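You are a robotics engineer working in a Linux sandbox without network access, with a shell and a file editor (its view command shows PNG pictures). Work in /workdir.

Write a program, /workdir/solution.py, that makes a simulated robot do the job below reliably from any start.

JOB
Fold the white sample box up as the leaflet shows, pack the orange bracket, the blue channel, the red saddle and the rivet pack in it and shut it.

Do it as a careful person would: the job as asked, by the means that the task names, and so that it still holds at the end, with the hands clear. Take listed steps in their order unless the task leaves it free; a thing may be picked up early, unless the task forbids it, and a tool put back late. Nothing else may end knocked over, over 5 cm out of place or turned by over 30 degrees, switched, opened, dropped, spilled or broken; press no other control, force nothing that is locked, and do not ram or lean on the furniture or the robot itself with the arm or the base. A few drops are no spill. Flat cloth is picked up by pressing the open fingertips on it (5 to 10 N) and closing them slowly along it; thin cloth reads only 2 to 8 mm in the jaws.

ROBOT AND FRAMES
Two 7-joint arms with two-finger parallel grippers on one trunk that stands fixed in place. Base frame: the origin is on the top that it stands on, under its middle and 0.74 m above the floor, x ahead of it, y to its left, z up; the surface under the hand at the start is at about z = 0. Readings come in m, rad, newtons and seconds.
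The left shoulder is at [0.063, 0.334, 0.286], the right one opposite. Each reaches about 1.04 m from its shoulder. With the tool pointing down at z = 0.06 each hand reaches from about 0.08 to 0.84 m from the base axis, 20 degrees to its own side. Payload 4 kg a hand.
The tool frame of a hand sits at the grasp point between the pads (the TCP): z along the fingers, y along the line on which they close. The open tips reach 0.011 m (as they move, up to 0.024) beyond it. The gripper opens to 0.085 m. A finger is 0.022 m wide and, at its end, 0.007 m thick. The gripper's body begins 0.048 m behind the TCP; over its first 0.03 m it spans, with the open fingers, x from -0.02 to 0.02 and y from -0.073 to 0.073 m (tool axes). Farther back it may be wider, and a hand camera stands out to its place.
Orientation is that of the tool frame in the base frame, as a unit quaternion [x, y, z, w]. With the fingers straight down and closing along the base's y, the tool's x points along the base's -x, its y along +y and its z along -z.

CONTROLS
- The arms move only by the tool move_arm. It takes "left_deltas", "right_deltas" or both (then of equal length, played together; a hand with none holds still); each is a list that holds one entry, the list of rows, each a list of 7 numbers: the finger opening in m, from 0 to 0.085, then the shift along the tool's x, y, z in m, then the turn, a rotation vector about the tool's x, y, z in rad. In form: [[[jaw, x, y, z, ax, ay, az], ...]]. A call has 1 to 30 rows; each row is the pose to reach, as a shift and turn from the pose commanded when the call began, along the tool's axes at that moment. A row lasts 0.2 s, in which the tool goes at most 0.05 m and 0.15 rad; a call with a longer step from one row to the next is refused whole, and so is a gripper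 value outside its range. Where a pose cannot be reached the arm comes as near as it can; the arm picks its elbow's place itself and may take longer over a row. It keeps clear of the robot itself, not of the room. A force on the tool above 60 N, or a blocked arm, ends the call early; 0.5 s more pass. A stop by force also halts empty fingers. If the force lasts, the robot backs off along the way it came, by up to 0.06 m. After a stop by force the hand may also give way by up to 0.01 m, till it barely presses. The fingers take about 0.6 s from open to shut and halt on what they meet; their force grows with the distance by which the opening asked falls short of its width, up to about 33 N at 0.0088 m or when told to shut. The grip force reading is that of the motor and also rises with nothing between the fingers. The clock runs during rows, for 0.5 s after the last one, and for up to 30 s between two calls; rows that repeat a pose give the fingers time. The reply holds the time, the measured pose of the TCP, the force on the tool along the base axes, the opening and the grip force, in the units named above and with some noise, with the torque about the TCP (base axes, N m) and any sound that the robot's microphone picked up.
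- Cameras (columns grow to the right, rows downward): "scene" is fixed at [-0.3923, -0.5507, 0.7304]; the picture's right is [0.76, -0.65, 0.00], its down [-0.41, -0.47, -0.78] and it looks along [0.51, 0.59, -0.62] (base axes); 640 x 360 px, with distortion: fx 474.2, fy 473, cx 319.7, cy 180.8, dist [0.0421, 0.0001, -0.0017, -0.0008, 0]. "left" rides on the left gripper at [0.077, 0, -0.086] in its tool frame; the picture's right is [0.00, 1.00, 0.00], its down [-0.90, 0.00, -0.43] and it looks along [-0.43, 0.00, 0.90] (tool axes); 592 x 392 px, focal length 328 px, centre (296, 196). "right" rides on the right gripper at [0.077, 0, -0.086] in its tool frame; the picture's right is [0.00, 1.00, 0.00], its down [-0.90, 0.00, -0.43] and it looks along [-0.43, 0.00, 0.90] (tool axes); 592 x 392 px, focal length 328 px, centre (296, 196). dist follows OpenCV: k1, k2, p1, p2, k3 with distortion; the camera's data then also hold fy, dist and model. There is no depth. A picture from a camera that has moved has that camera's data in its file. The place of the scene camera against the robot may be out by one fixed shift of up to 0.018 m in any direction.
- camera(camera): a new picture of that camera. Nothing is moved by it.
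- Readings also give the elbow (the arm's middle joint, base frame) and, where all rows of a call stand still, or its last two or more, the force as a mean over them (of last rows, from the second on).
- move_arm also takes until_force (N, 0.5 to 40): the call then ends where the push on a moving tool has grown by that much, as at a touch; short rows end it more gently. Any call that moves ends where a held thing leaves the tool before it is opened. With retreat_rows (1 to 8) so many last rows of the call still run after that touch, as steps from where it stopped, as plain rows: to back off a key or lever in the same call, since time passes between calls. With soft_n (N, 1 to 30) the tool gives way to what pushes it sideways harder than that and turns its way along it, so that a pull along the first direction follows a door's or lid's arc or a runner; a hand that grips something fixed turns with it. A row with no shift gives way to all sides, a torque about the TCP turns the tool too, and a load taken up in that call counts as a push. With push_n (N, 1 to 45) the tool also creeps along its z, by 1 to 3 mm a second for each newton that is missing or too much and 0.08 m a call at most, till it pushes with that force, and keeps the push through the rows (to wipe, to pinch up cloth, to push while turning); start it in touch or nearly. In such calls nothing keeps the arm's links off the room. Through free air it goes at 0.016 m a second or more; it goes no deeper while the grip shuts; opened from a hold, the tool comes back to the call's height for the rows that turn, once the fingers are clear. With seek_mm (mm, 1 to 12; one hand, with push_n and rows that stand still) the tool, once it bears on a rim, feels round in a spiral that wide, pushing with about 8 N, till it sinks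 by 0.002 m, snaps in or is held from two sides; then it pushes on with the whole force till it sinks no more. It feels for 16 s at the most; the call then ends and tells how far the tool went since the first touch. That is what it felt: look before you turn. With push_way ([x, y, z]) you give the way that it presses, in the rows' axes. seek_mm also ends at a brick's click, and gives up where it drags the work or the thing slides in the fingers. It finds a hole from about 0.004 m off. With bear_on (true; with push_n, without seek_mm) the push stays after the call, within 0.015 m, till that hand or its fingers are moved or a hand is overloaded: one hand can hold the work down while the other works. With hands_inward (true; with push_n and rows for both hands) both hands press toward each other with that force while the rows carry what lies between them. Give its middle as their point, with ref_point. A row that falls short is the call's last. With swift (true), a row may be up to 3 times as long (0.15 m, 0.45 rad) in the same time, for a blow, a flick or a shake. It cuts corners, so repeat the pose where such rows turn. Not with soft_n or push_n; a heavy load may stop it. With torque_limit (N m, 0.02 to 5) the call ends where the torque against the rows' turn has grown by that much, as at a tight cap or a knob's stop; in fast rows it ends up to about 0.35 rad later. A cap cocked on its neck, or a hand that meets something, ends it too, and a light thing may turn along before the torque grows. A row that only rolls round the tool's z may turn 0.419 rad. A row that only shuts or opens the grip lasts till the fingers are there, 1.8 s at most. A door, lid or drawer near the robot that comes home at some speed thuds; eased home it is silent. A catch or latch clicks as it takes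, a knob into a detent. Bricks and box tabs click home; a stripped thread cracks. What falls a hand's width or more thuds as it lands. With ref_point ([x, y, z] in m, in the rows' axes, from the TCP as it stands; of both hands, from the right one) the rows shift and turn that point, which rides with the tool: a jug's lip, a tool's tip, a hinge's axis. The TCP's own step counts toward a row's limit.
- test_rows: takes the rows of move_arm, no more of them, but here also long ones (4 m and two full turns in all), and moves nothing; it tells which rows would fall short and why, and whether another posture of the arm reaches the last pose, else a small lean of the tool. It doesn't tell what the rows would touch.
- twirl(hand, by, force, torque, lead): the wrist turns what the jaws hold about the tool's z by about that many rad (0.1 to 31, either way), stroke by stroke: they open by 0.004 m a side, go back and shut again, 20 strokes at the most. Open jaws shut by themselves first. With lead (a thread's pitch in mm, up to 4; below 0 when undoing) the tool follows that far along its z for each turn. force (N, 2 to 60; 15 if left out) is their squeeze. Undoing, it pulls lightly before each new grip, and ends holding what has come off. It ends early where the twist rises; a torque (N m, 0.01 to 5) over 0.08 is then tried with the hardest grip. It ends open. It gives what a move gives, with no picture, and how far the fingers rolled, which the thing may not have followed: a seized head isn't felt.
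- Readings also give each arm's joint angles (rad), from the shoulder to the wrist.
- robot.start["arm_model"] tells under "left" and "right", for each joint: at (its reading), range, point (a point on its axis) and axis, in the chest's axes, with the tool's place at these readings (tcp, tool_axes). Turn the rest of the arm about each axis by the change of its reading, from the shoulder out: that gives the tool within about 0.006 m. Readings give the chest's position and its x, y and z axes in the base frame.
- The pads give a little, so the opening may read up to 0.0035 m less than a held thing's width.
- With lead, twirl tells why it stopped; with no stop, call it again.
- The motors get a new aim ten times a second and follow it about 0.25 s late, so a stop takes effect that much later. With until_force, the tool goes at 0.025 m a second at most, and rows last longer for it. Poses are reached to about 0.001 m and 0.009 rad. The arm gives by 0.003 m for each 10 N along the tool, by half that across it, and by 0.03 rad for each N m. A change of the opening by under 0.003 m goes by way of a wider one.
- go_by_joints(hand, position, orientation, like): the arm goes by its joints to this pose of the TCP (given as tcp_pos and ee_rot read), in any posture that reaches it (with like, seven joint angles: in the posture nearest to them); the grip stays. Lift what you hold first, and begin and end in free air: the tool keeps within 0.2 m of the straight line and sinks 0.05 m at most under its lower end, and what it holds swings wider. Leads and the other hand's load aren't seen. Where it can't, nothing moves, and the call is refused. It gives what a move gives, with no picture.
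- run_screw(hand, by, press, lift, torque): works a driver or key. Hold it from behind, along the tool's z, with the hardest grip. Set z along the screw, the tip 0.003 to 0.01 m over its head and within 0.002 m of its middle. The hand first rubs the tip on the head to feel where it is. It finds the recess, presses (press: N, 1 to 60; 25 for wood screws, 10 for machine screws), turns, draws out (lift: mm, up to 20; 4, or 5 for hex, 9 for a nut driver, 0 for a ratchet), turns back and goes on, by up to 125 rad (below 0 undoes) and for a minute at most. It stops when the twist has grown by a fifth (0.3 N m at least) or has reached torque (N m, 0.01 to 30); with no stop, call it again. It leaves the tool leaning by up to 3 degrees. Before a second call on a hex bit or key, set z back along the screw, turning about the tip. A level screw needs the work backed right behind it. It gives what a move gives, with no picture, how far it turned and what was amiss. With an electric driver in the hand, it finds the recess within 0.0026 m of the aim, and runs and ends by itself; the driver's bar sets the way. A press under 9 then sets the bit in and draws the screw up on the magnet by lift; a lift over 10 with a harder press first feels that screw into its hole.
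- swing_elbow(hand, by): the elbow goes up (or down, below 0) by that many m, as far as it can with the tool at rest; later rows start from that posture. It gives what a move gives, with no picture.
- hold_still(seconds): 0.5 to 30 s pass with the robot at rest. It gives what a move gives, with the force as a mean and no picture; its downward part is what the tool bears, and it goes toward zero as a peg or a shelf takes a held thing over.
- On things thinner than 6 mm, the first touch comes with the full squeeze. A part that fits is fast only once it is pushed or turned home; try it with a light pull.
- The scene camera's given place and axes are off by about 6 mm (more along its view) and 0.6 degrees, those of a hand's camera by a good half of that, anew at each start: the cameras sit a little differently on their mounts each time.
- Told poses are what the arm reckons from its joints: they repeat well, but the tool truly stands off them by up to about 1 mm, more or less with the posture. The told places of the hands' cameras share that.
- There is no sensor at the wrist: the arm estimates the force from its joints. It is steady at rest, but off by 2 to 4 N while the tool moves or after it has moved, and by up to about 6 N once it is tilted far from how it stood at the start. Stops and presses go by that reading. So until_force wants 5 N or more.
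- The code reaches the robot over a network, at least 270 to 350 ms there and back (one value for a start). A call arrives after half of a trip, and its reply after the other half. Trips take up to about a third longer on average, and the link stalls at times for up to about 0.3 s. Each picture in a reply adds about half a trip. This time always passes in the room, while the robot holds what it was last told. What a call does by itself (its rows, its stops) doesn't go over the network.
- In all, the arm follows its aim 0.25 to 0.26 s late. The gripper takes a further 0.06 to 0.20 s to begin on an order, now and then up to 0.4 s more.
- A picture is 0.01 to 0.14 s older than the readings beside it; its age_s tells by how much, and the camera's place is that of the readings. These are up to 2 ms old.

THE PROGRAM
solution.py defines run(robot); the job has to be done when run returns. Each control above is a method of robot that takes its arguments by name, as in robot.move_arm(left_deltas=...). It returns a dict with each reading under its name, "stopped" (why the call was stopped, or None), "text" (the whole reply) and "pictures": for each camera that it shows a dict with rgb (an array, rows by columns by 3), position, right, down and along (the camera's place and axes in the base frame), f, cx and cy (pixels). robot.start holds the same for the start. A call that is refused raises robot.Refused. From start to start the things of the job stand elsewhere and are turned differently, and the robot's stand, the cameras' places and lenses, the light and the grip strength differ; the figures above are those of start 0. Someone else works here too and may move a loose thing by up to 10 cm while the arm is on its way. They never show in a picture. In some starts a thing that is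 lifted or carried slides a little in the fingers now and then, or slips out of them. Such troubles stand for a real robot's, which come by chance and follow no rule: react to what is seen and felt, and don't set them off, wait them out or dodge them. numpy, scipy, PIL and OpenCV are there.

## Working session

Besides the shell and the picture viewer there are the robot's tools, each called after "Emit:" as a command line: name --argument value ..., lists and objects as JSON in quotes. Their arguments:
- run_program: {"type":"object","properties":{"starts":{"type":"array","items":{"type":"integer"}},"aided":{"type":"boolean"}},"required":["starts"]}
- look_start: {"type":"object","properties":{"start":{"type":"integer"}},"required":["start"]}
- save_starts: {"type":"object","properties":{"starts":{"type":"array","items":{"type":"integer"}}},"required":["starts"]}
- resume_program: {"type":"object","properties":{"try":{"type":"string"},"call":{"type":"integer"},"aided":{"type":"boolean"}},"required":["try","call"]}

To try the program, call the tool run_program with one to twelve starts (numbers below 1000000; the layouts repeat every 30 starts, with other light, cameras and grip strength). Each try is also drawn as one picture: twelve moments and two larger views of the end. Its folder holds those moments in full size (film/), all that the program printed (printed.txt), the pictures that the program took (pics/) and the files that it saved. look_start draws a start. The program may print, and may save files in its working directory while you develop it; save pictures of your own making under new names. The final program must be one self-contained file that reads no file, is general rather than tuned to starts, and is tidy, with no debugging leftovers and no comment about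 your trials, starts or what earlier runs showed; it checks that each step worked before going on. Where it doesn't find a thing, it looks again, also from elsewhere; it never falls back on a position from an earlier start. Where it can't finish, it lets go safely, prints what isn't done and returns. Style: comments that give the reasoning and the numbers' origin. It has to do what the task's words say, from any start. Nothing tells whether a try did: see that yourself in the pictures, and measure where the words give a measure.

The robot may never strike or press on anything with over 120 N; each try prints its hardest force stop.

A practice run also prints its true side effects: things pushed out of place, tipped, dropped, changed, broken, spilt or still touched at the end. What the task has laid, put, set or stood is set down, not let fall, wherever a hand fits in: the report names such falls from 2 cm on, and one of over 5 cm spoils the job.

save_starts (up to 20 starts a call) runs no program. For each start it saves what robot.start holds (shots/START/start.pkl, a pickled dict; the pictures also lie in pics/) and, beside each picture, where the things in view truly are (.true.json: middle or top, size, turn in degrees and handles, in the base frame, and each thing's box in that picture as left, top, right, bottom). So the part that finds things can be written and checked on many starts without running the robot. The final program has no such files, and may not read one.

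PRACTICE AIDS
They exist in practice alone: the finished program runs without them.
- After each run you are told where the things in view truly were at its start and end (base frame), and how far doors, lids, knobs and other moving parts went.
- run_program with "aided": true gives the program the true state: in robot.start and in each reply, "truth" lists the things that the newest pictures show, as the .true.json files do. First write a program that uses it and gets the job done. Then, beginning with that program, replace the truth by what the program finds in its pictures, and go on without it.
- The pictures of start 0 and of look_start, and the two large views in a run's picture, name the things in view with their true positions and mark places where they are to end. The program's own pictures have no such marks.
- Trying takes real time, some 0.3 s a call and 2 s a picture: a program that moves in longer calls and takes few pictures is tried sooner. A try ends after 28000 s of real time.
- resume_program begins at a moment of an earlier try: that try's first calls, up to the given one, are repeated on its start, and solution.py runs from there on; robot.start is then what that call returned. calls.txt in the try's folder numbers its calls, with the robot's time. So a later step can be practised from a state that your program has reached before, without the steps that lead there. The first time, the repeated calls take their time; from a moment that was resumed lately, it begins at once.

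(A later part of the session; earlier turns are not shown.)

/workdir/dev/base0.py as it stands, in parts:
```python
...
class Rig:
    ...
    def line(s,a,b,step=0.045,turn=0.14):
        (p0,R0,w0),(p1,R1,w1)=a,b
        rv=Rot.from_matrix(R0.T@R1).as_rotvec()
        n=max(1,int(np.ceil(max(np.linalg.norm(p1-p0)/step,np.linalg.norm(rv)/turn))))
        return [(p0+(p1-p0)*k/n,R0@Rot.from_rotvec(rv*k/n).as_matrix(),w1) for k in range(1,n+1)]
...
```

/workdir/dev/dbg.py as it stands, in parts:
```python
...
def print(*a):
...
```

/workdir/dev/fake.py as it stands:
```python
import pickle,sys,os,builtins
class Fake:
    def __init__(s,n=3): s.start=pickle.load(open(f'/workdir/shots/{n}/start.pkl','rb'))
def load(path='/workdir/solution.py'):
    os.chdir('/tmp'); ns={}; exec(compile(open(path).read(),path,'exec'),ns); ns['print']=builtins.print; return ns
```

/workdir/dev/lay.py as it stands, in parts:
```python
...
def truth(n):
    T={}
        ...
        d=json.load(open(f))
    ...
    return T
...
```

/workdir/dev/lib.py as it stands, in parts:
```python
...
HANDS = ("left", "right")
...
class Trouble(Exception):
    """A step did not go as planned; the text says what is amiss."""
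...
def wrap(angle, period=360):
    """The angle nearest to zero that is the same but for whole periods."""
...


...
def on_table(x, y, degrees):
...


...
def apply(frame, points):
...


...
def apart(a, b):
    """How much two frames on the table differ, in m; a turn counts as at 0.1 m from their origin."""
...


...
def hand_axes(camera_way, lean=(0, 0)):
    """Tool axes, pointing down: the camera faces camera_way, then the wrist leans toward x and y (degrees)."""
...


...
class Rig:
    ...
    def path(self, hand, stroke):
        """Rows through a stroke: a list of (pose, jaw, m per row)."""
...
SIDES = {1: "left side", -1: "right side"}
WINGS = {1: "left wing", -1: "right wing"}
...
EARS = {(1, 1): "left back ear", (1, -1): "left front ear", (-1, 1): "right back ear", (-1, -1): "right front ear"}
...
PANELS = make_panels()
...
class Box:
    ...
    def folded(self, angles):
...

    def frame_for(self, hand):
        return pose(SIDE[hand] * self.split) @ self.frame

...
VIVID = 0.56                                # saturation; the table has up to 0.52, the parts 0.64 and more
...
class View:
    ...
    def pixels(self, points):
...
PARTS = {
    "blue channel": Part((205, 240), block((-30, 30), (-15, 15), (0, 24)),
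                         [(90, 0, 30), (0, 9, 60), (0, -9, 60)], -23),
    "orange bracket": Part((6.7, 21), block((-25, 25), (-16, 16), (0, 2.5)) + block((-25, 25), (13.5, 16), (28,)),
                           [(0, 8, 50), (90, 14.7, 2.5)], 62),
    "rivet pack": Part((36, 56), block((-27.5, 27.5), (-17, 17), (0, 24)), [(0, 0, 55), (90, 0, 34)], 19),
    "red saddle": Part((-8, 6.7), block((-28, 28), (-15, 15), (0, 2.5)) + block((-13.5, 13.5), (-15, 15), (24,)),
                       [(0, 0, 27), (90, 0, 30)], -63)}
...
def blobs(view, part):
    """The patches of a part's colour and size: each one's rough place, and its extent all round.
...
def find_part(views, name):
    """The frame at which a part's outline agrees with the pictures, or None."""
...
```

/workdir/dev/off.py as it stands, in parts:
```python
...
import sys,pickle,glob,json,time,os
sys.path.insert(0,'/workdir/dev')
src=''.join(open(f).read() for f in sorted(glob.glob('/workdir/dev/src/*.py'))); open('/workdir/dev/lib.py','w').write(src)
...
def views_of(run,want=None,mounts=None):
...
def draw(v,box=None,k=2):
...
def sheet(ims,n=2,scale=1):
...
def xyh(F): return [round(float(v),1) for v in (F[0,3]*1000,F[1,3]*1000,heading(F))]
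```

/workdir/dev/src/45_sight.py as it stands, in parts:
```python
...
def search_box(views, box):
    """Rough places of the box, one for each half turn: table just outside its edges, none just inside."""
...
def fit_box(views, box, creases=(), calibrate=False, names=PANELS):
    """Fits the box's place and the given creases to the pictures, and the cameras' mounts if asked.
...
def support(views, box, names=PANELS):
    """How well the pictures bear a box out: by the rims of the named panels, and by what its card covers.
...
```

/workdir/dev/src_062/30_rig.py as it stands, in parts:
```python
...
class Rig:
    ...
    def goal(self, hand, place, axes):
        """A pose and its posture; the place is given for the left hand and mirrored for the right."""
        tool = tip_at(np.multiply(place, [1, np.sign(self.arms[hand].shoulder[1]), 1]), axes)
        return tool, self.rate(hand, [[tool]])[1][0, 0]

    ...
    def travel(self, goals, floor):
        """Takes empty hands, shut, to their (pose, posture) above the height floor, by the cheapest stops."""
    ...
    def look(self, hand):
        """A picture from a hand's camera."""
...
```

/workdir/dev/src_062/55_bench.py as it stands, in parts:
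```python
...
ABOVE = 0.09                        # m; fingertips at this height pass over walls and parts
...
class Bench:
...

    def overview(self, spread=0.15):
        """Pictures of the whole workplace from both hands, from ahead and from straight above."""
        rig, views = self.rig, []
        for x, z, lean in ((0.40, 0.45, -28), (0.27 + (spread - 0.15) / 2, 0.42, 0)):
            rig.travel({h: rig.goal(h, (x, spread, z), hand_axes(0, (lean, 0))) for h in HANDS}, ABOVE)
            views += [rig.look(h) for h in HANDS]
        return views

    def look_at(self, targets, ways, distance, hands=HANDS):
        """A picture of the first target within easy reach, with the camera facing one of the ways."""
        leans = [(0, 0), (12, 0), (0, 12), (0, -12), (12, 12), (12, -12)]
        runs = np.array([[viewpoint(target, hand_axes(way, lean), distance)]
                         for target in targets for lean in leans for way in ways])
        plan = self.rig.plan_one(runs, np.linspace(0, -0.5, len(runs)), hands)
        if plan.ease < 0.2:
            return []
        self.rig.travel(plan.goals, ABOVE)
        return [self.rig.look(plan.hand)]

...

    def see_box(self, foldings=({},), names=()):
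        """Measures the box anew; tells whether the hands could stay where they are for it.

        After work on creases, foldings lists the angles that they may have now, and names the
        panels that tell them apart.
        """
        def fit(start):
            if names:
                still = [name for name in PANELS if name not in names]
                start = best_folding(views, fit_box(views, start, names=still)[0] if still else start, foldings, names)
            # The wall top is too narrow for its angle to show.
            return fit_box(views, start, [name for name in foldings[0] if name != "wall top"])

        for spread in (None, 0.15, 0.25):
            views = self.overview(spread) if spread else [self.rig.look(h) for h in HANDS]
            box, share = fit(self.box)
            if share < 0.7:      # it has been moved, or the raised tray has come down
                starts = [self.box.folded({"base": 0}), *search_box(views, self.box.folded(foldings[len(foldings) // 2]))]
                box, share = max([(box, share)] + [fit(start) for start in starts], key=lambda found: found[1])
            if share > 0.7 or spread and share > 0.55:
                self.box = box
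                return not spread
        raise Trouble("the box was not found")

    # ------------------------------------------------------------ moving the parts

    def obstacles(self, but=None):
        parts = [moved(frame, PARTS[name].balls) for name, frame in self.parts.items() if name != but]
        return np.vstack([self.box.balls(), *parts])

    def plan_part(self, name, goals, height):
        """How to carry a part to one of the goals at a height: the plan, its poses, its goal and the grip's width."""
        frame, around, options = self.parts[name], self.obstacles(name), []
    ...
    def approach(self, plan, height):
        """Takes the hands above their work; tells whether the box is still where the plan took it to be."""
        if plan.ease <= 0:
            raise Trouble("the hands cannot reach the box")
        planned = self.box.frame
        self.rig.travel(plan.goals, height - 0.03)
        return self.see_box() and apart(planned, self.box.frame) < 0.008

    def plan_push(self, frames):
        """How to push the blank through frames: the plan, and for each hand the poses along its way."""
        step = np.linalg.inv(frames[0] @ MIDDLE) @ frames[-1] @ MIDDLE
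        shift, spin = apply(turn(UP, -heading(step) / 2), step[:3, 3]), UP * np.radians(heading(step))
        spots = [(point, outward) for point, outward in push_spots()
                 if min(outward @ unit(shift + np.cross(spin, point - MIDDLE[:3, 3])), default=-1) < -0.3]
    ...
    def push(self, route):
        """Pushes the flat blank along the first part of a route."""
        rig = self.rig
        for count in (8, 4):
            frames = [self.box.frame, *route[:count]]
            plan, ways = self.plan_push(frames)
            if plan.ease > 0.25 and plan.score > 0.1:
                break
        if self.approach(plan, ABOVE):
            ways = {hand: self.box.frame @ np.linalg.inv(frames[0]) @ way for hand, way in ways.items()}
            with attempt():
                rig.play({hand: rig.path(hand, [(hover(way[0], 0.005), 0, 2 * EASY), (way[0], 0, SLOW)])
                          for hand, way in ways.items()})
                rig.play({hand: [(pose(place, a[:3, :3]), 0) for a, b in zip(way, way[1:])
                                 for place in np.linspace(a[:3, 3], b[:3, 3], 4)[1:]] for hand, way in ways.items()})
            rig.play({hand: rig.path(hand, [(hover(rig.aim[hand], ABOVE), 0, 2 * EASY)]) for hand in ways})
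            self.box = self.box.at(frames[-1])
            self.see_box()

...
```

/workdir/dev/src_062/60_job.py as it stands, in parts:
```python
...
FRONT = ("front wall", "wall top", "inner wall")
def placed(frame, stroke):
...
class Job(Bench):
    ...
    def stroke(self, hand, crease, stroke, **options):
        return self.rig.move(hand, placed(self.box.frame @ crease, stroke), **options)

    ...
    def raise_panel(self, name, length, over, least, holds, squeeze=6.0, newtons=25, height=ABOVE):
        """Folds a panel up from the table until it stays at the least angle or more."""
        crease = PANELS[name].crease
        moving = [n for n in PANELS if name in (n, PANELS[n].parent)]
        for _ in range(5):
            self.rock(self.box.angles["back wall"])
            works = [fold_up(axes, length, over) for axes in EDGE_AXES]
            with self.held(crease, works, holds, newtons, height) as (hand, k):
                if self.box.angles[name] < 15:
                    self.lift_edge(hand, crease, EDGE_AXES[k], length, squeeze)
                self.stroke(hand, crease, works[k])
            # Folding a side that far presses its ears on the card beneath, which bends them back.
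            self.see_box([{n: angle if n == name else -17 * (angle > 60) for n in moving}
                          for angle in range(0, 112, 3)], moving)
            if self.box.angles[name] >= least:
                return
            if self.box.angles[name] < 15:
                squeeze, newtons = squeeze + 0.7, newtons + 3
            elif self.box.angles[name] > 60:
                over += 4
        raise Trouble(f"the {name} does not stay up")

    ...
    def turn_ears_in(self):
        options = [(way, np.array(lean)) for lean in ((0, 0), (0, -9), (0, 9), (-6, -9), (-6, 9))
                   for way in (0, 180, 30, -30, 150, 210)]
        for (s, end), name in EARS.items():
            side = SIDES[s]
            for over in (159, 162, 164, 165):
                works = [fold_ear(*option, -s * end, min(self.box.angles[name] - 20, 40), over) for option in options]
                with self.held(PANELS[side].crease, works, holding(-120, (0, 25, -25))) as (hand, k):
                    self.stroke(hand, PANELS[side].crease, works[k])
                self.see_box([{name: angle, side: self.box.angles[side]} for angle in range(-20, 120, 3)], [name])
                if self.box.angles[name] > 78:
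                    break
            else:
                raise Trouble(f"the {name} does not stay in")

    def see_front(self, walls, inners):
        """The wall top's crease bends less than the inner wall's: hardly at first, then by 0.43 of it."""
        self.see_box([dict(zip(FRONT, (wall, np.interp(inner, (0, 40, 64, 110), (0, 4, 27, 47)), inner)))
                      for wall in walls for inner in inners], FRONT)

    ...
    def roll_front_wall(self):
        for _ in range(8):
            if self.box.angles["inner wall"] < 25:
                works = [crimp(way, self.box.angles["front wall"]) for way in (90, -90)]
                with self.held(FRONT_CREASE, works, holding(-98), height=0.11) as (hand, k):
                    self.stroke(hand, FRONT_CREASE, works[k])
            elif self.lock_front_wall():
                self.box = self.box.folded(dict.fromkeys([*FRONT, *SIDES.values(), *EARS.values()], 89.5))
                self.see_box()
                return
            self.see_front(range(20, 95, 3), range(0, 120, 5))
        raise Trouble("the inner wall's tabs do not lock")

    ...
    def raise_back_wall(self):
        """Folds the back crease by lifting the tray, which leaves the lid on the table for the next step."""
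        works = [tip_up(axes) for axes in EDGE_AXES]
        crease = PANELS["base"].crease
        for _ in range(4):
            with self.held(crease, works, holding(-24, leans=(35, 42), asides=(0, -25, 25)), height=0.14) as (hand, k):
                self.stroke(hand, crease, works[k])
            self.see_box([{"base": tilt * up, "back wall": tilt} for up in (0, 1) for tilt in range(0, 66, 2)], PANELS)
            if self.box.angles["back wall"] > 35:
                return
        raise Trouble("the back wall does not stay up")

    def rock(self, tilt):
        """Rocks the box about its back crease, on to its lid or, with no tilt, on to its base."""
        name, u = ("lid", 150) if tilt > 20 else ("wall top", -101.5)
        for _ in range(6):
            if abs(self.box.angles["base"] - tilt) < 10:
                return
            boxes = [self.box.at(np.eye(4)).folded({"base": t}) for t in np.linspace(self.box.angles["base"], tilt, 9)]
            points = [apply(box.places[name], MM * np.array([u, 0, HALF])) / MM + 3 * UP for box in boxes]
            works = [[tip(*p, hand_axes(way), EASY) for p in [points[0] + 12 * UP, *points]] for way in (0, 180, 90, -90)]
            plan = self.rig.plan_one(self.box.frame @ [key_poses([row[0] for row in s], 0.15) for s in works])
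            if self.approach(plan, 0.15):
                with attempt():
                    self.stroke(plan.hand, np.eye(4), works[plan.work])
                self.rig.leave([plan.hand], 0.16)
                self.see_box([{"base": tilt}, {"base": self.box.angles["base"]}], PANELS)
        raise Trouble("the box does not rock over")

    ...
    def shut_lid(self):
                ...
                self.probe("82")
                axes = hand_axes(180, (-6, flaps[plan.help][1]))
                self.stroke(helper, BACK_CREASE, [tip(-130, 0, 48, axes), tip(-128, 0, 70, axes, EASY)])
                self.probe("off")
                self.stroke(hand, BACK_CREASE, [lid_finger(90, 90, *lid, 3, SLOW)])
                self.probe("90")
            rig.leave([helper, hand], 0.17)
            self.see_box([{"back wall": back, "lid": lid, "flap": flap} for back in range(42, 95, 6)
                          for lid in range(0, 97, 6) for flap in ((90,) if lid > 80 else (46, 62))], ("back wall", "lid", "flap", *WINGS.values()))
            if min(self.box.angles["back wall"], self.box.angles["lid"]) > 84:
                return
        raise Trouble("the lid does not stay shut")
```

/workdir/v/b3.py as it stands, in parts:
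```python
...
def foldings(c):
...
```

View /workdir/v/a.png

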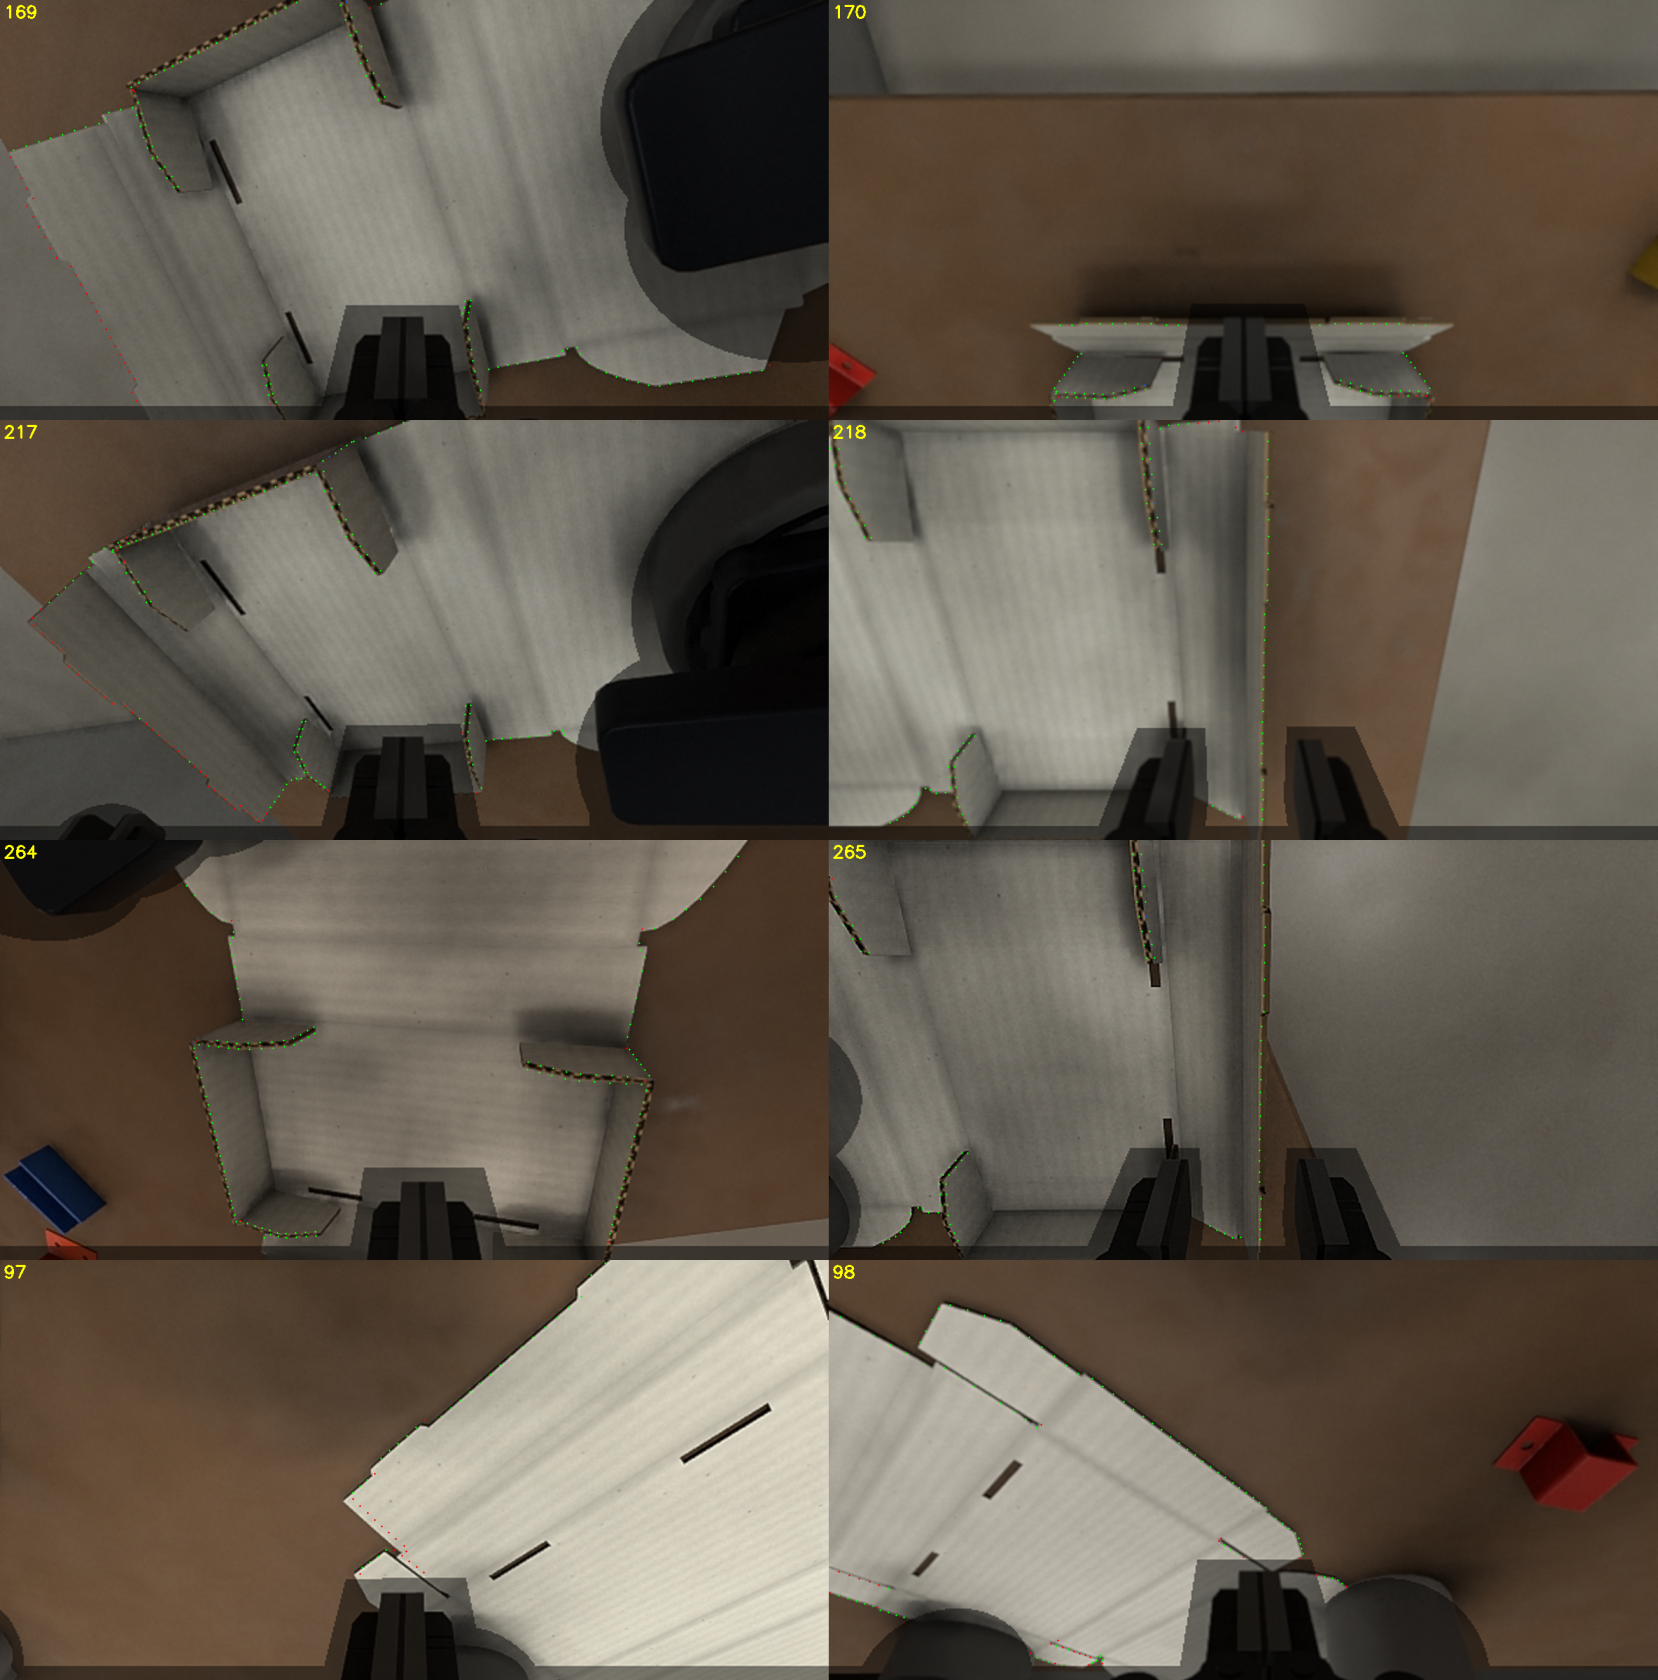

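```bash
cd /workdir && python3 - <<'E'
p='dev/src/45_sight.py'; s=open(p).read()
s+='''def fit_folding(views, box, foldings):
    """Fits a box whose creases are near one of the foldings (sets of angles); gives what fit_box gives."""
    moving = []
    for name, panel in PANELS.items():
        if name in foldings[0] or panel.parent in moving:
            moving.append(name)
    if "base" not in moving:
        box, share = fit_box(views, box, names=[name for name in PANELS if name not in moving])
    if not moving:
        return box, share
    trials = sorted(map(box.folded, foldings), key=lambda trial: -support(views, trial, moving))
    creases = [name for name in foldings[0] if name != "wall top"]      # too narrow for its angle to show
    return max((fit_box(views, trial, creases) for trial in trials[:2 + len(trials) // 100]),
               key=lambda fit: support(views, fit[0]))


'''
open(p,'w').write(s)
p='dev/src/55_bench.py'; s=open(p).read()
a=s.index("    def overview("); b=s.index("    def look_at(")
s=s[:a]+'''    def look_from(self, place, lean=0):
        """A picture from each hand, with the left one at a place and the right one opposite."""
        self.rig.travel({h: self.rig.goal(h, place, hand_axes(0, (lean, 0))) for h in HANDS}, ABOVE)
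        return [self.rig.look(h) for h in HANDS]

    def overview(self, spread):
        """Pictures of the whole workplace, from ahead and from straight above."""
        return self.look_from((0.4, spread, 0.45), -28) + self.look_from((0.195 + spread / 2, spread, 0.42))

'''+s[b:]
a=s.index("    def see_box("); b=s.index("    # ------------------------------------------------------------ moving the parts")
s=s[:a]+'''    def see_box(self, foldings=({},), from_above=False):
        """Measures the box anew; tells whether the hands could stay where they are for it.

        After work on creases, foldings lists the angles that they may have now. Several creases
        in a row are only told apart with the help of pictures from above.
        """
        views = [self.rig.look(h) for h in HANDS] + (self.look_from((0.27, 0.13, 0.24)) if from_above else [])
        for spread in (None, 0.15, 0.25):
            views = self.overview(spread) if spread else views
            box, share = fit_folding(views, self.box, foldings)
            if share < 0.75:      # it may have been moved, or the raised tray may have come down
                starts = [self.box.folded({"base": 0}), *search_box(views, self.box.folded(foldings[len(foldings) // 2]))]
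                box, share = max([(box, share)] + [fit_folding(views, start, foldings) for start in starts],
                                 key=lambda fit: support(views, fit[0]))
            if share > (0.55 if spread else 0.66):
                self.box = box
                return not spread
        raise Trouble("the box was not found")

'''+s[b:]
s=s.replace('''        self.rig.travel(plan.goals, height - 0.03)
        return self.see_box() and apart(planned, self.box.frame) < 0.008
''','''        self.rig.travel(plan.goals, height - 0.03)
        stayed = self.see_box()
        if apart(planned, self.box.frame) > 0.008:
            return False
        if not stayed:
            self.rig.travel(plan.goals, height - 0.03)
        return True
''')
s=s.replace("ways = {hand: self.box.frame @ np.linalg.inv(frames[0])","ways = {hand: self.box.frame_for(hand) @ np.linalg.inv(frames[0])")
open(p,'w').write(s)
p='dev/src/30_rig.py'; s=open(p).read()
s=s.replace("np.sign(self.arms[hand].shoulder[1])","SIDE[hand]")
open(p,'w').write(s)
p='dev/src/60_job.py'; s=open(p).read()
s=s.replace("placed(self.box.frame @ crease, stroke)","placed(self.box.frame_for(hand) @ crease, stroke)")
s=s.replace('''for angle in range(0, 112, 3)], moving)''','''for angle in range(0, 112, 3)])''')
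s=s.replace('''for angle in range(-20, 120, 3)], [name])''','''for angle in range(-20, 120, 3)])''')
s=s.replace('''for wall in walls for inner in inners], FRONT)''','''for wall in walls for inner in inners], from_above=True)''')
s=s.replace('''for tilt in range(0, 66, 2)], PANELS)''','''for tilt in range(0, 66, 2)])''').replace('''self.box.angles["base"]}], PANELS)''','''self.box.angles["base"]}])''')
s=s.replace(''', ("back wall", "lid", "flap", *WINGS.values()))''',''', from_above=True)''')
s=s.replace('''dict.fromkeys([*FRONT, *SIDES.values(), *EARS.values()], 89.5))
                self.see_box()''','''dict.fromkeys([*FRONT, *SIDES.values(), *EARS.values()], 89.5))
                self.see_box([{EARS[s, 1]: 88 for s in SIDES}])''')
open(p,'w').write(s)
E
sed -n '/^C3/,$p' runs/062_start3/log.txt | cut -c1-260; ls runs/062_start3/film
```

```text
C3
#460 t1304 box 248,0,0 s0.78 e-1.0-0.1-0.0
#468 t1320 box 230,-57,90 s0.79 e+0.8-0.1+0.3
SHUT
   plan l ease 0.58 w2 h1
   TRAVEL cost 65
#473 t1342 box 229,-56,90 s0.73 e+1.9+1.0-0.2
  (478) swung BW=91 LID=46 FL=-8 LW=89 [-2.0, -1.0, 2.0] l e[0.2,-0.5,0.8] F[3,1,3] r e[-0.5,-0.7,5.3] F[-2,-2,14]
  (482) 60 BW=91 LID=46 FL=-8 LW=89 [-8.0, -2.0, 1.0] l e[-0.0,-0.8,7.5] F[6,2,19] r e[0.5,0.2,-0.6] F[1,-2,-1]
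  (485) bent BW=91 LID=46 FL=-8 LW=89 [-9.0, -2.0, 1.0] l e[-0.5,-1.2,7.2] F[5,1,18] r e[0.4,-0.5,2.3] F[0,-2,6]
   [488 move_arm] stopped in row 7 (left hand): the force on the tool passed its limit at 64 N (the readings are from after the stop); the commanded pose is now the measured one
Broke off a try: stopped in row 7 (left hand): the force on the tool passed its limit at 64 N (the readings are from after the stop); the commanded pose is now the measured one
#500 t1421 BOX SOUGHT 235,-95,89 s0.76 e-2.7+0.6-0.5 LID=13/24 FL=13/6 RW=84/79
   plan l ease 0.50 w2 h1
#512 t1493 BOX SOUGHT 235,-95,89 s0.76 e-2.6+0.6-0.4
   plan l ease 0.51 w2 h1
#524 t1548 BOX SOUGHT 235,-96,89 s0.77 e-2.9+0.5-0.4
   plan l ease 0.50 w2 h1
#536 t1604 BOX SOUGHT 235,-95,89 s0.77 e-2.7+0.5-0.4
   plan l ease 0.51 w2 h1
#548 t1659 BOX SOUGHT 235,-96,89 s0.77 e-2.8+0.5-0.4
   plan l ease 0.50 w2 h1
#560 t1714 BOX SOUGHT 235,-95,89 s0.76 e-2.8+1.0-0.5
Traceback (most recent call last):
  File "solution.py",line 1716,in run
  File "solution.py",line 1796,in test
  File "solution.py",line 1794,in go
  File "solution.py",line 1647,in shut_lid
  File "solution.py",line 1443,in take_up
<run_path>.Trouble: the box does not stay in its place

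00_0s.png
01_57s.png
02_99s.png
03_183s.png
04_268s.png
05_385s.png
06_546s.png
07_777s.png
08_1023s.png
09_1268s.png
10_1494s.png
11_1715s.png
```

```bash
cd /workdir && cat > v/pics.py <<'E'
import sys; sys.path.insert(0,'/workdir/dev')
from off import *
P={x[0]:x for x in pickle.load(open(f'/workdir/runs/{sys.argv[1]}/pics.pkl','rb'))}; ims=[]
ns=list(map(int,sys.argv[2:])) or list(P)
for n in ns:
    x=P[n]; im=cv2.resize(np.ascontiguousarray(x[2]['rgb'][:,:,::-1]),(592,392)); im=np.uint8(255*(im/255)**0.7); cv2.putText(im,f'{n} {x[1]}',(5,25),0,.8,(0,255,255),2); ims.append(im)
sheet(ims,int(os.environ.get('N',2)),float(os.environ.get('K',1)))
E
python3 v/pics.py 062_start3 472 473 479 480 483 484
```

```text
(no output)
```

View /workdir/v/a.png

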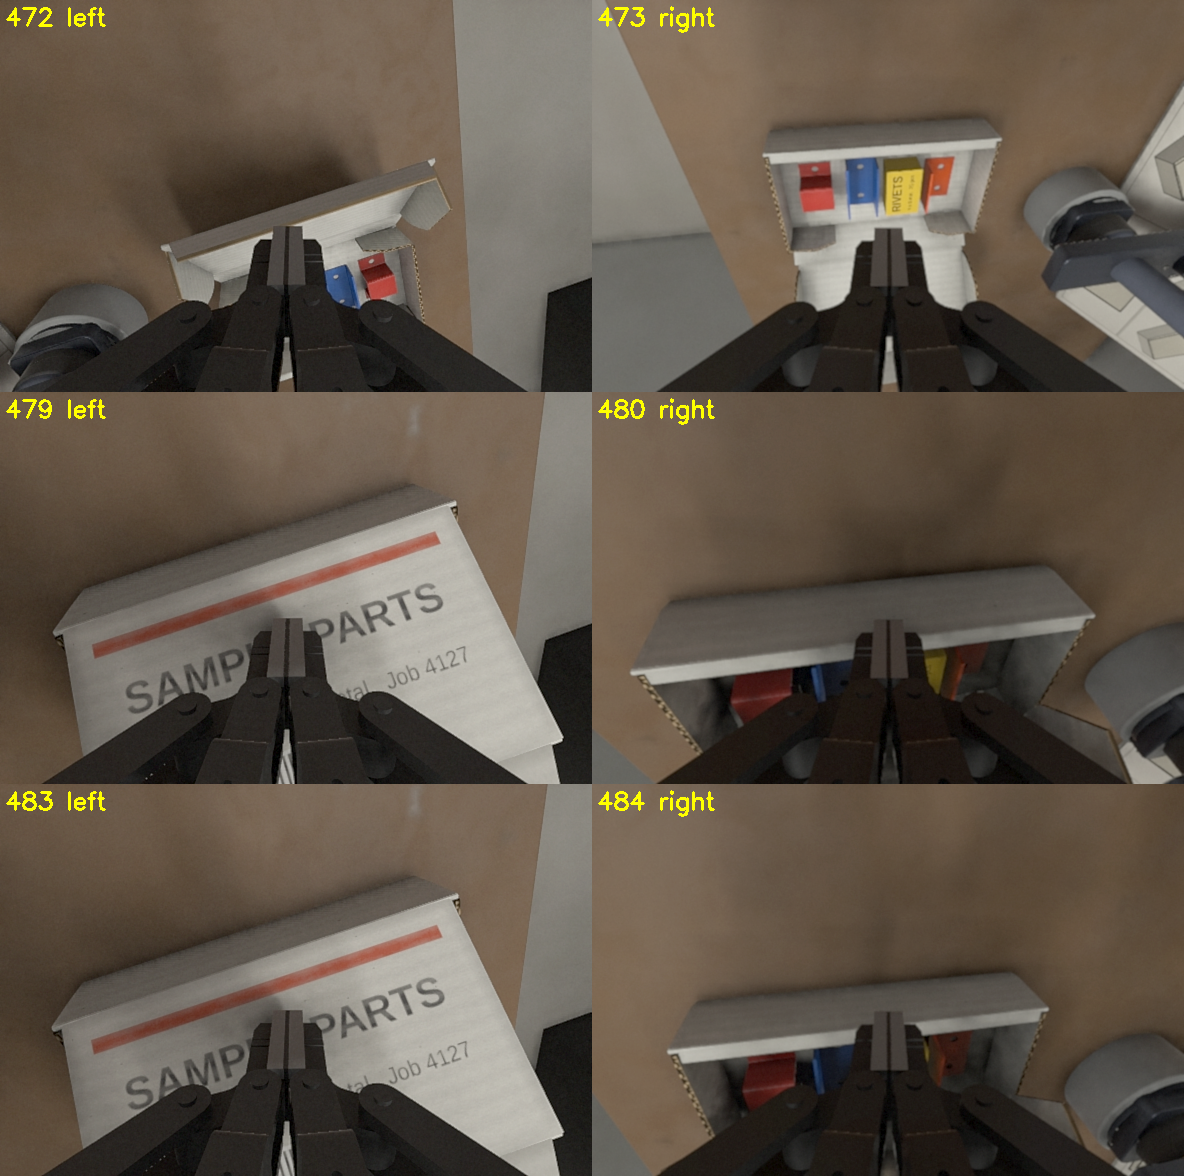

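```bash
cd /workdir && cat > v/part.py <<'E'
import sys; sys.path.insert(0,'/workdir/dev')
from off import *
run=sys.argv[1]; name=[n for n in PARTS if n.startswith(sys.argv[2])][0]; S,G=pickle.load(open(f'/workdir/runs/{run}/states.pkl','rb')); ims=[]
for v in views_of(run,list(map(int,sys.argv[3:])),S[min(S)]['mounts']):
    F=find_part([v],name); im=draw(v); print(v.n,F is not None and xyh(F),v.truth.get(name,{}).get('centre'),[(b[1].round(3),b[3].sum()) for b in blobs(v,PARTS[name])])
    low,high=PARTS[name].hues; m=(v.colour>(0.4 if low>180 else VIVID))&(v.hue>low-6)&(v.hue<high+6); print(' hue',np.percentile(v.hue[m],[10,50,90]).round(1),'sat',np.percentile(v.colour[m],[10,50,90]).round(2))
    c,_=cv2.findContours(cv2.resize(np.uint8(m),None,fx=2,fy=2,interpolation=0),cv2.RETR_LIST,cv2.CHAIN_APPROX_NONE); cv2.drawContours(im,c,-1,(255,255,0),1)
    if F is not None: cv2.polylines(im,[cv2.convexHull(np.int32(v.pixels(apply(F,PARTS[name].corners))*2+1))],True,(0,255,0),1)
    ims.append(im)
sheet(ims,2,float(os.environ.get('K',0.7)))
E
grep -n camera runs/062_start15/calls.txt | sed -n 12,16p | cut -c1-80; sed -n '/^PACK/,/^C3/p' runs/062_start3/log.txt | grep -v box; python3 v/part.py 062_start15 red 33 34 46 47
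```

```text
30:30 122.8 s camera
33:33 141.6 s camera
38:38 160.8 s camera
39:39 161.4 s camera
42:42 176.3 s camera
PACK
   plan l ease 0.07 w65 hNone
#359 t1025 blu 54,-242,-5 e[-1,-2] -1 
   [363 move_arm] stopped in row 12 (left hand): the held thing left the tool; the commanded pose is now the measured one
Broke off a try: stopped in row 12 (left hand): the held thing left the tool; the commanded pose is now the measured one
   holds False 0.06 0.0483
#376 t1077 blu SOUGHT 64,-242,-5 e[-1,0] 1 
   plan l ease 0.30 w52 hNone
#382 t1092 blu 65,-245,-6 e[0,-3] 0 
#391 t1115 blu 250,-25,180 e[0,-5] -0 
#402 t1156 BOX SOUGHT 248,0,0 s0.80 e-0.6-0.3+0.2
#405 t1166 ora 182,-377,-84 e[-3,0] 1 
#414 t1190 ora 252,67,-180 e[0,7] 1 
#420 t1200 riv 336,-237,160 e[-1,0] 2 
   [425 move_arm] stopped in row 16 (right hand): the force on the tool changed by as much as was asked; the commanded pose now lies on the row's line,as far along as the tool got
#429 t1222 riv 252,23,-180 e[0,3] 0 
#436 t1237 red 243,262,-50 e[-1,1] -1 
   [441 move_arm] stopped in row 18 (right hand): the force on the tool changed by as much as was asked; the commanded pose now lies on the row's line,as far along as the tool got
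#445 t1260 red 251,-60,2 e[-1,3] 2 
#457 t1298 BOX SOUGHT 248,1,0 s0.78 e-0.9+0.1+0.0
C3
33 False [0.176, -0.368, 0.012] [(array([ 0.176, -0.369,  0.012]), np.int64(24))]
 hue [0.8 1.3 2.8] sat [0.57 0.59 0.74]
46 False [0.176, -0.368, 0.012] [(array([ 0.176, -0.369,  0.012]), np.int64(24))]
 hue [0.8 1.4 3. ] sat [0.57 0.59 0.74]
```

View /workdir/v/a.png

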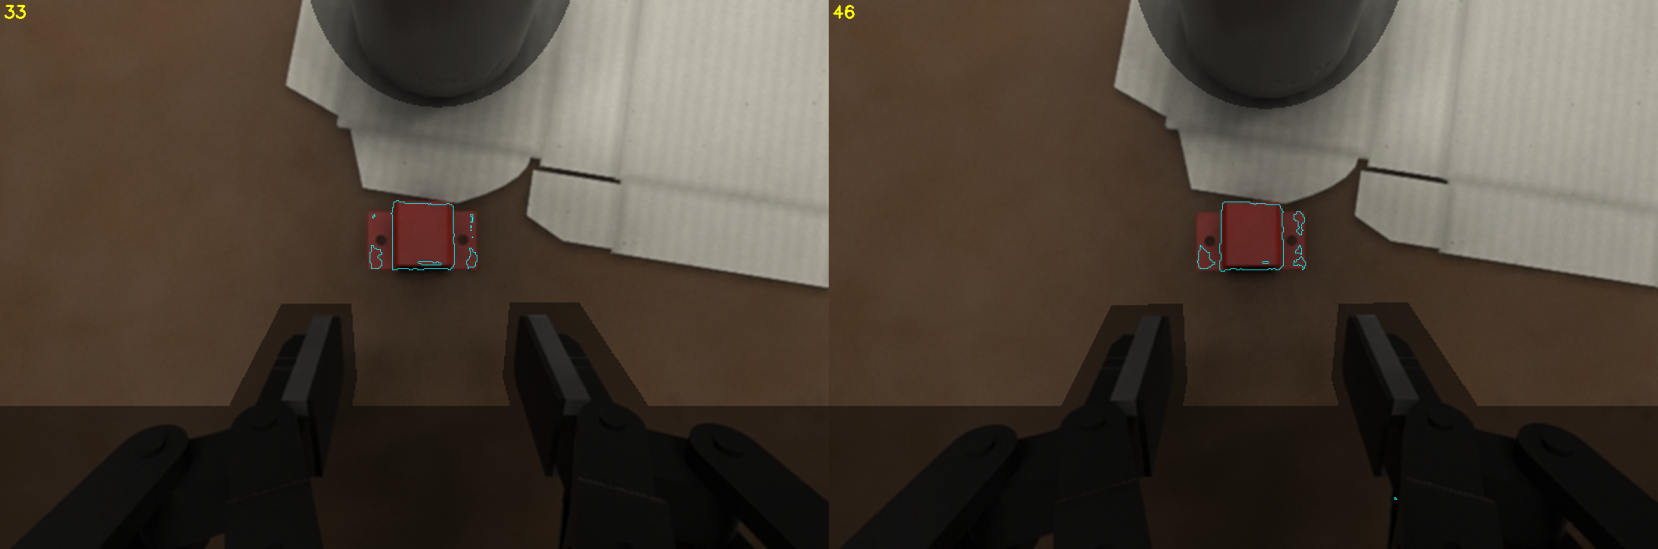

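```bash
cd /workdir && cat > v/col.py <<'E'
import sys; sys.path.insert(0,'/workdir/dev')
from off import *
import matplotlib; matplotlib.use('Agg')
E
python3 -c "import matplotlib" ; cat > v/col.py <<'E'
import sys; sys.path.insert(0,'/workdir/dev')
from off import *
runs=[os.path.basename(r) for r in sorted(glob.glob('/workdir/runs/05[79]_*')+glob.glob('/workdir/runs/06[02]_*'))]
COL={'red saddle':(0,0,255),'orange bracket':(0,150,255),'rivet pack':(0,255,255),'table':(255,150,0)}
ims=[np.zeros((500,900,3),np.uint8) for _ in range(2)]; rng=np.random.default_rng(0)
for run in runs:
    try: V=views_of(run)
    except Exception as e: continue
    med={}
    for v in V[:60]:
        rgb=cv2.GaussianBlur(np.float32(v.rgb/np.array([1.04,1,.93])),(0,0),.8); t=(v.table*v.clear>0)
        if t.sum()<3000: continue
        m=np.median(rgb[t]/rgb[t].sum(1)[:,None],0); med.setdefault(v.hand,[]).append(m)
        masks={}; t=cv2.erode(cv2.morphologyEx(np.uint8(t),cv2.MORPH_CLOSE,np.ones((7,7))),np.ones((15,15)))
        for n in list(COL)[:3]:
            if n in v.truth:
                c=v.truth[n]; F=on_table(*c['centre'][:2],c['yaw']+90*('red' in n)); k=np.zeros(t.shape,np.uint8); cv2.fillConvexPoly(k,cv2.convexHull(np.int32(v.pixels(apply(F,PARTS[n].corners*[.55,.6,.6])))),1); masks[n]=k*v.clear>0; t=t*(1-cv2.dilate(k,np.ones((41,41))))
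        masks['table']=t>0
        for im,g in zip(ims,(1,np.array([.43,.325,.245])/m)):
            h,s,val=cv2.split(cv2.cvtColor(np.float32(rgb*g),cv2.COLOR_RGB2HSV)); h=wrap(h)
            for n,k in masks.items():
                i=np.argwhere(k)
                if len(i)>30:
                    for a,b in i[rng.integers(len(i),size=40)]: cv2.circle(im,(int(h[a,b]*10+200),int(500-s[a,b]*500)),0,COL[n],-1)
    print(run,*[(h[0],np.mean(m,0).round(3)[::2],np.std(m,0).round(3)[::2]) for h,m in med.items()])
for im in ims:
    for x in range(0,900,100): cv2.line(im,(x,0),(x,500),(60,60,60)); cv2.putText(im,str((x-200)//10),(x,495),0,.5,(255,255,255))
    for y in range(0,500,50): cv2.line(im,(0,y),(900,y),(60,60,60)); cv2.putText(im,str((500-y)/500),(0,y),0,.5,(255,255,255))
sheet(ims,2)
E
python3 v/col.py | sed 's/array//g' | head -24
```

```text
057_start0 ('l', ([0.405, 0.265], dtype=float32), ([0.003, 0.003], dtype=float32)) ('r', ([0.431, 0.246], dtype=float32), ([0.002, 0.002], dtype=float32))
057_start12 ('l', ([0.434, 0.241], dtype=float32), ([0.003, 0.003], dtype=float32)) ('r', ([0.421, 0.252], dtype=float32), ([0.002, 0.002], dtype=float32))
057_start13
057_start15 ('l', ([0.414, 0.256], dtype=float32), ([0.003, 0.003], dtype=float32)) ('r', ([0.417, 0.255], dtype=float32), ([0.003, 0.003], dtype=float32))
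057_start18 ('l', ([0.42 , 0.256], dtype=float32), ([0.002, 0.002], dtype=float32)) ('r', ([0.422, 0.255], dtype=float32), ([0.001, 0.001], dtype=float32))
057_start2 ('l', ([0.422, 0.253], dtype=float32), ([0.002, 0.003], dtype=float32)) ('r', ([0.425, 0.249], dtype=float32), ([0.003, 0.003], dtype=float32))
057_start21 ('l', ([0.407, 0.267], dtype=float32), ([0.003, 0.003], dtype=float32)) ('r', ([0.41 , 0.268], dtype=float32), ([0.002, 0.002], dtype=float32))
057_start25
057_start28 ('l', ([0.421, 0.255], dtype=float32), ([0.001, 0.001], dtype=float32)) ('r', ([0.433, 0.245], dtype=float32), ([0.002, 0.002], dtype=float32))
057_start4 ('l', ([0.431, 0.246], dtype=float32), ([0.001, 0.001], dtype=float32)) ('r', ([0.438, 0.243], dtype=float32), ([0.003, 0.003], dtype=float32))
057_start6 ('l', ([0.408, 0.264], dtype=float32), ([0.002, 0.002], dtype=float32)) ('r', ([0.427, 0.248], dtype=float32), ([0.002, 0.003], dtype=float32))
057_start9 ('l', ([0.422, 0.257], dtype=float32), ([0.001, 0.001], dtype=float32)) ('r', ([0.417, 0.261], dtype=float32), ([0.001, 0.001], dtype=float32))
059_start0 ('l', ([0.408, 0.263], dtype=float32), ([0.005, 0.005], dtype=float32)) ('r', ([0.429, 0.247], dtype=float32), ([0.003, 0.003], dtype=float32))
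059_start15 ('l', ([0.415, 0.255], dtype=float32), ([0.005, 0.005], dtype=float32)) ('r', ([0.417, 0.255], dtype=float32), ([0.004, 0.004], dtype=float32))
059_start23 ('l', ([0.421, 0.252], dtype=float32), ([0.002, 0.002], dtype=float32)) ('r', ([0.416, 0.258], dtype=float32), ([0.004, 0.005], dtype=float32))
059_start9 ('l', ([0.421, 0.259], dtype=float32), ([0.002, 0.003], dtype=float32)) ('r', ([0.419, 0.259], dtype=float32), ([0.002, 0.002], dtype=float32))
060_start0 ('l', ([0.407, 0.264], dtype=float32), ([0.005, 0.005], dtype=float32)) ('r', ([0.431, 0.245], dtype=float32), ([0.004, 0.004], dtype=float32))
060_start12 ('l', ([0.435, 0.241], dtype=float32), ([0.005, 0.005], dtype=float32)) ('r', ([0.424, 0.248], dtype=float32), ([0.003, 0.004], dtype=float32))
060_start15 ('l', ([0.416, 0.254], dtype=float32), ([0.004, 0.004], dtype=float32)) ('r', ([0.416, 0.256], dtype=float32), ([0.005, 0.006], dtype=float32))
060_start3 ('l', ([0.412, 0.259], dtype=float32), ([0.006, 0.006], dtype=float32)) ('r', ([0.409, 0.261], dtype=float32), ([0.005, 0.005], dtype=float32))
062_start0 ('l', ([0.407, 0.263], dtype=float32), ([0.005, 0.005], dtype=float32)) ('r', ([0.429, 0.248], dtype=float32), ([0.005, 0.006], dtype=float32))
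062_start12 ('l', ([0.434, 0.241], dtype=float32), ([0.006, 0.006], dtype=float32)) ('r', ([0.421, 0.251], dtype=float32), ([0.007, 0.006], dtype=float32))
062_start13 ('l', ([0.438, 0.241], dtype=float32), ([0.006, 0.006], dtype=float32)) ('r', ([0.416, 0.257], dtype=float32), ([0.004, 0.004], dtype=float32))
062_start15 ('l', ([0.413, 0.258], dtype=float32), ([0.004, 0.004], dtype=float32)) ('r', ([0.416, 0.256], dtype=float32), ([0.005, 0.005], dtype=float32))Traceback (most recent call last):
  File "<string>", line 1, in <module>
    import matplotlib
ModuleNotFoundError: No module named 'matplotlib'
```

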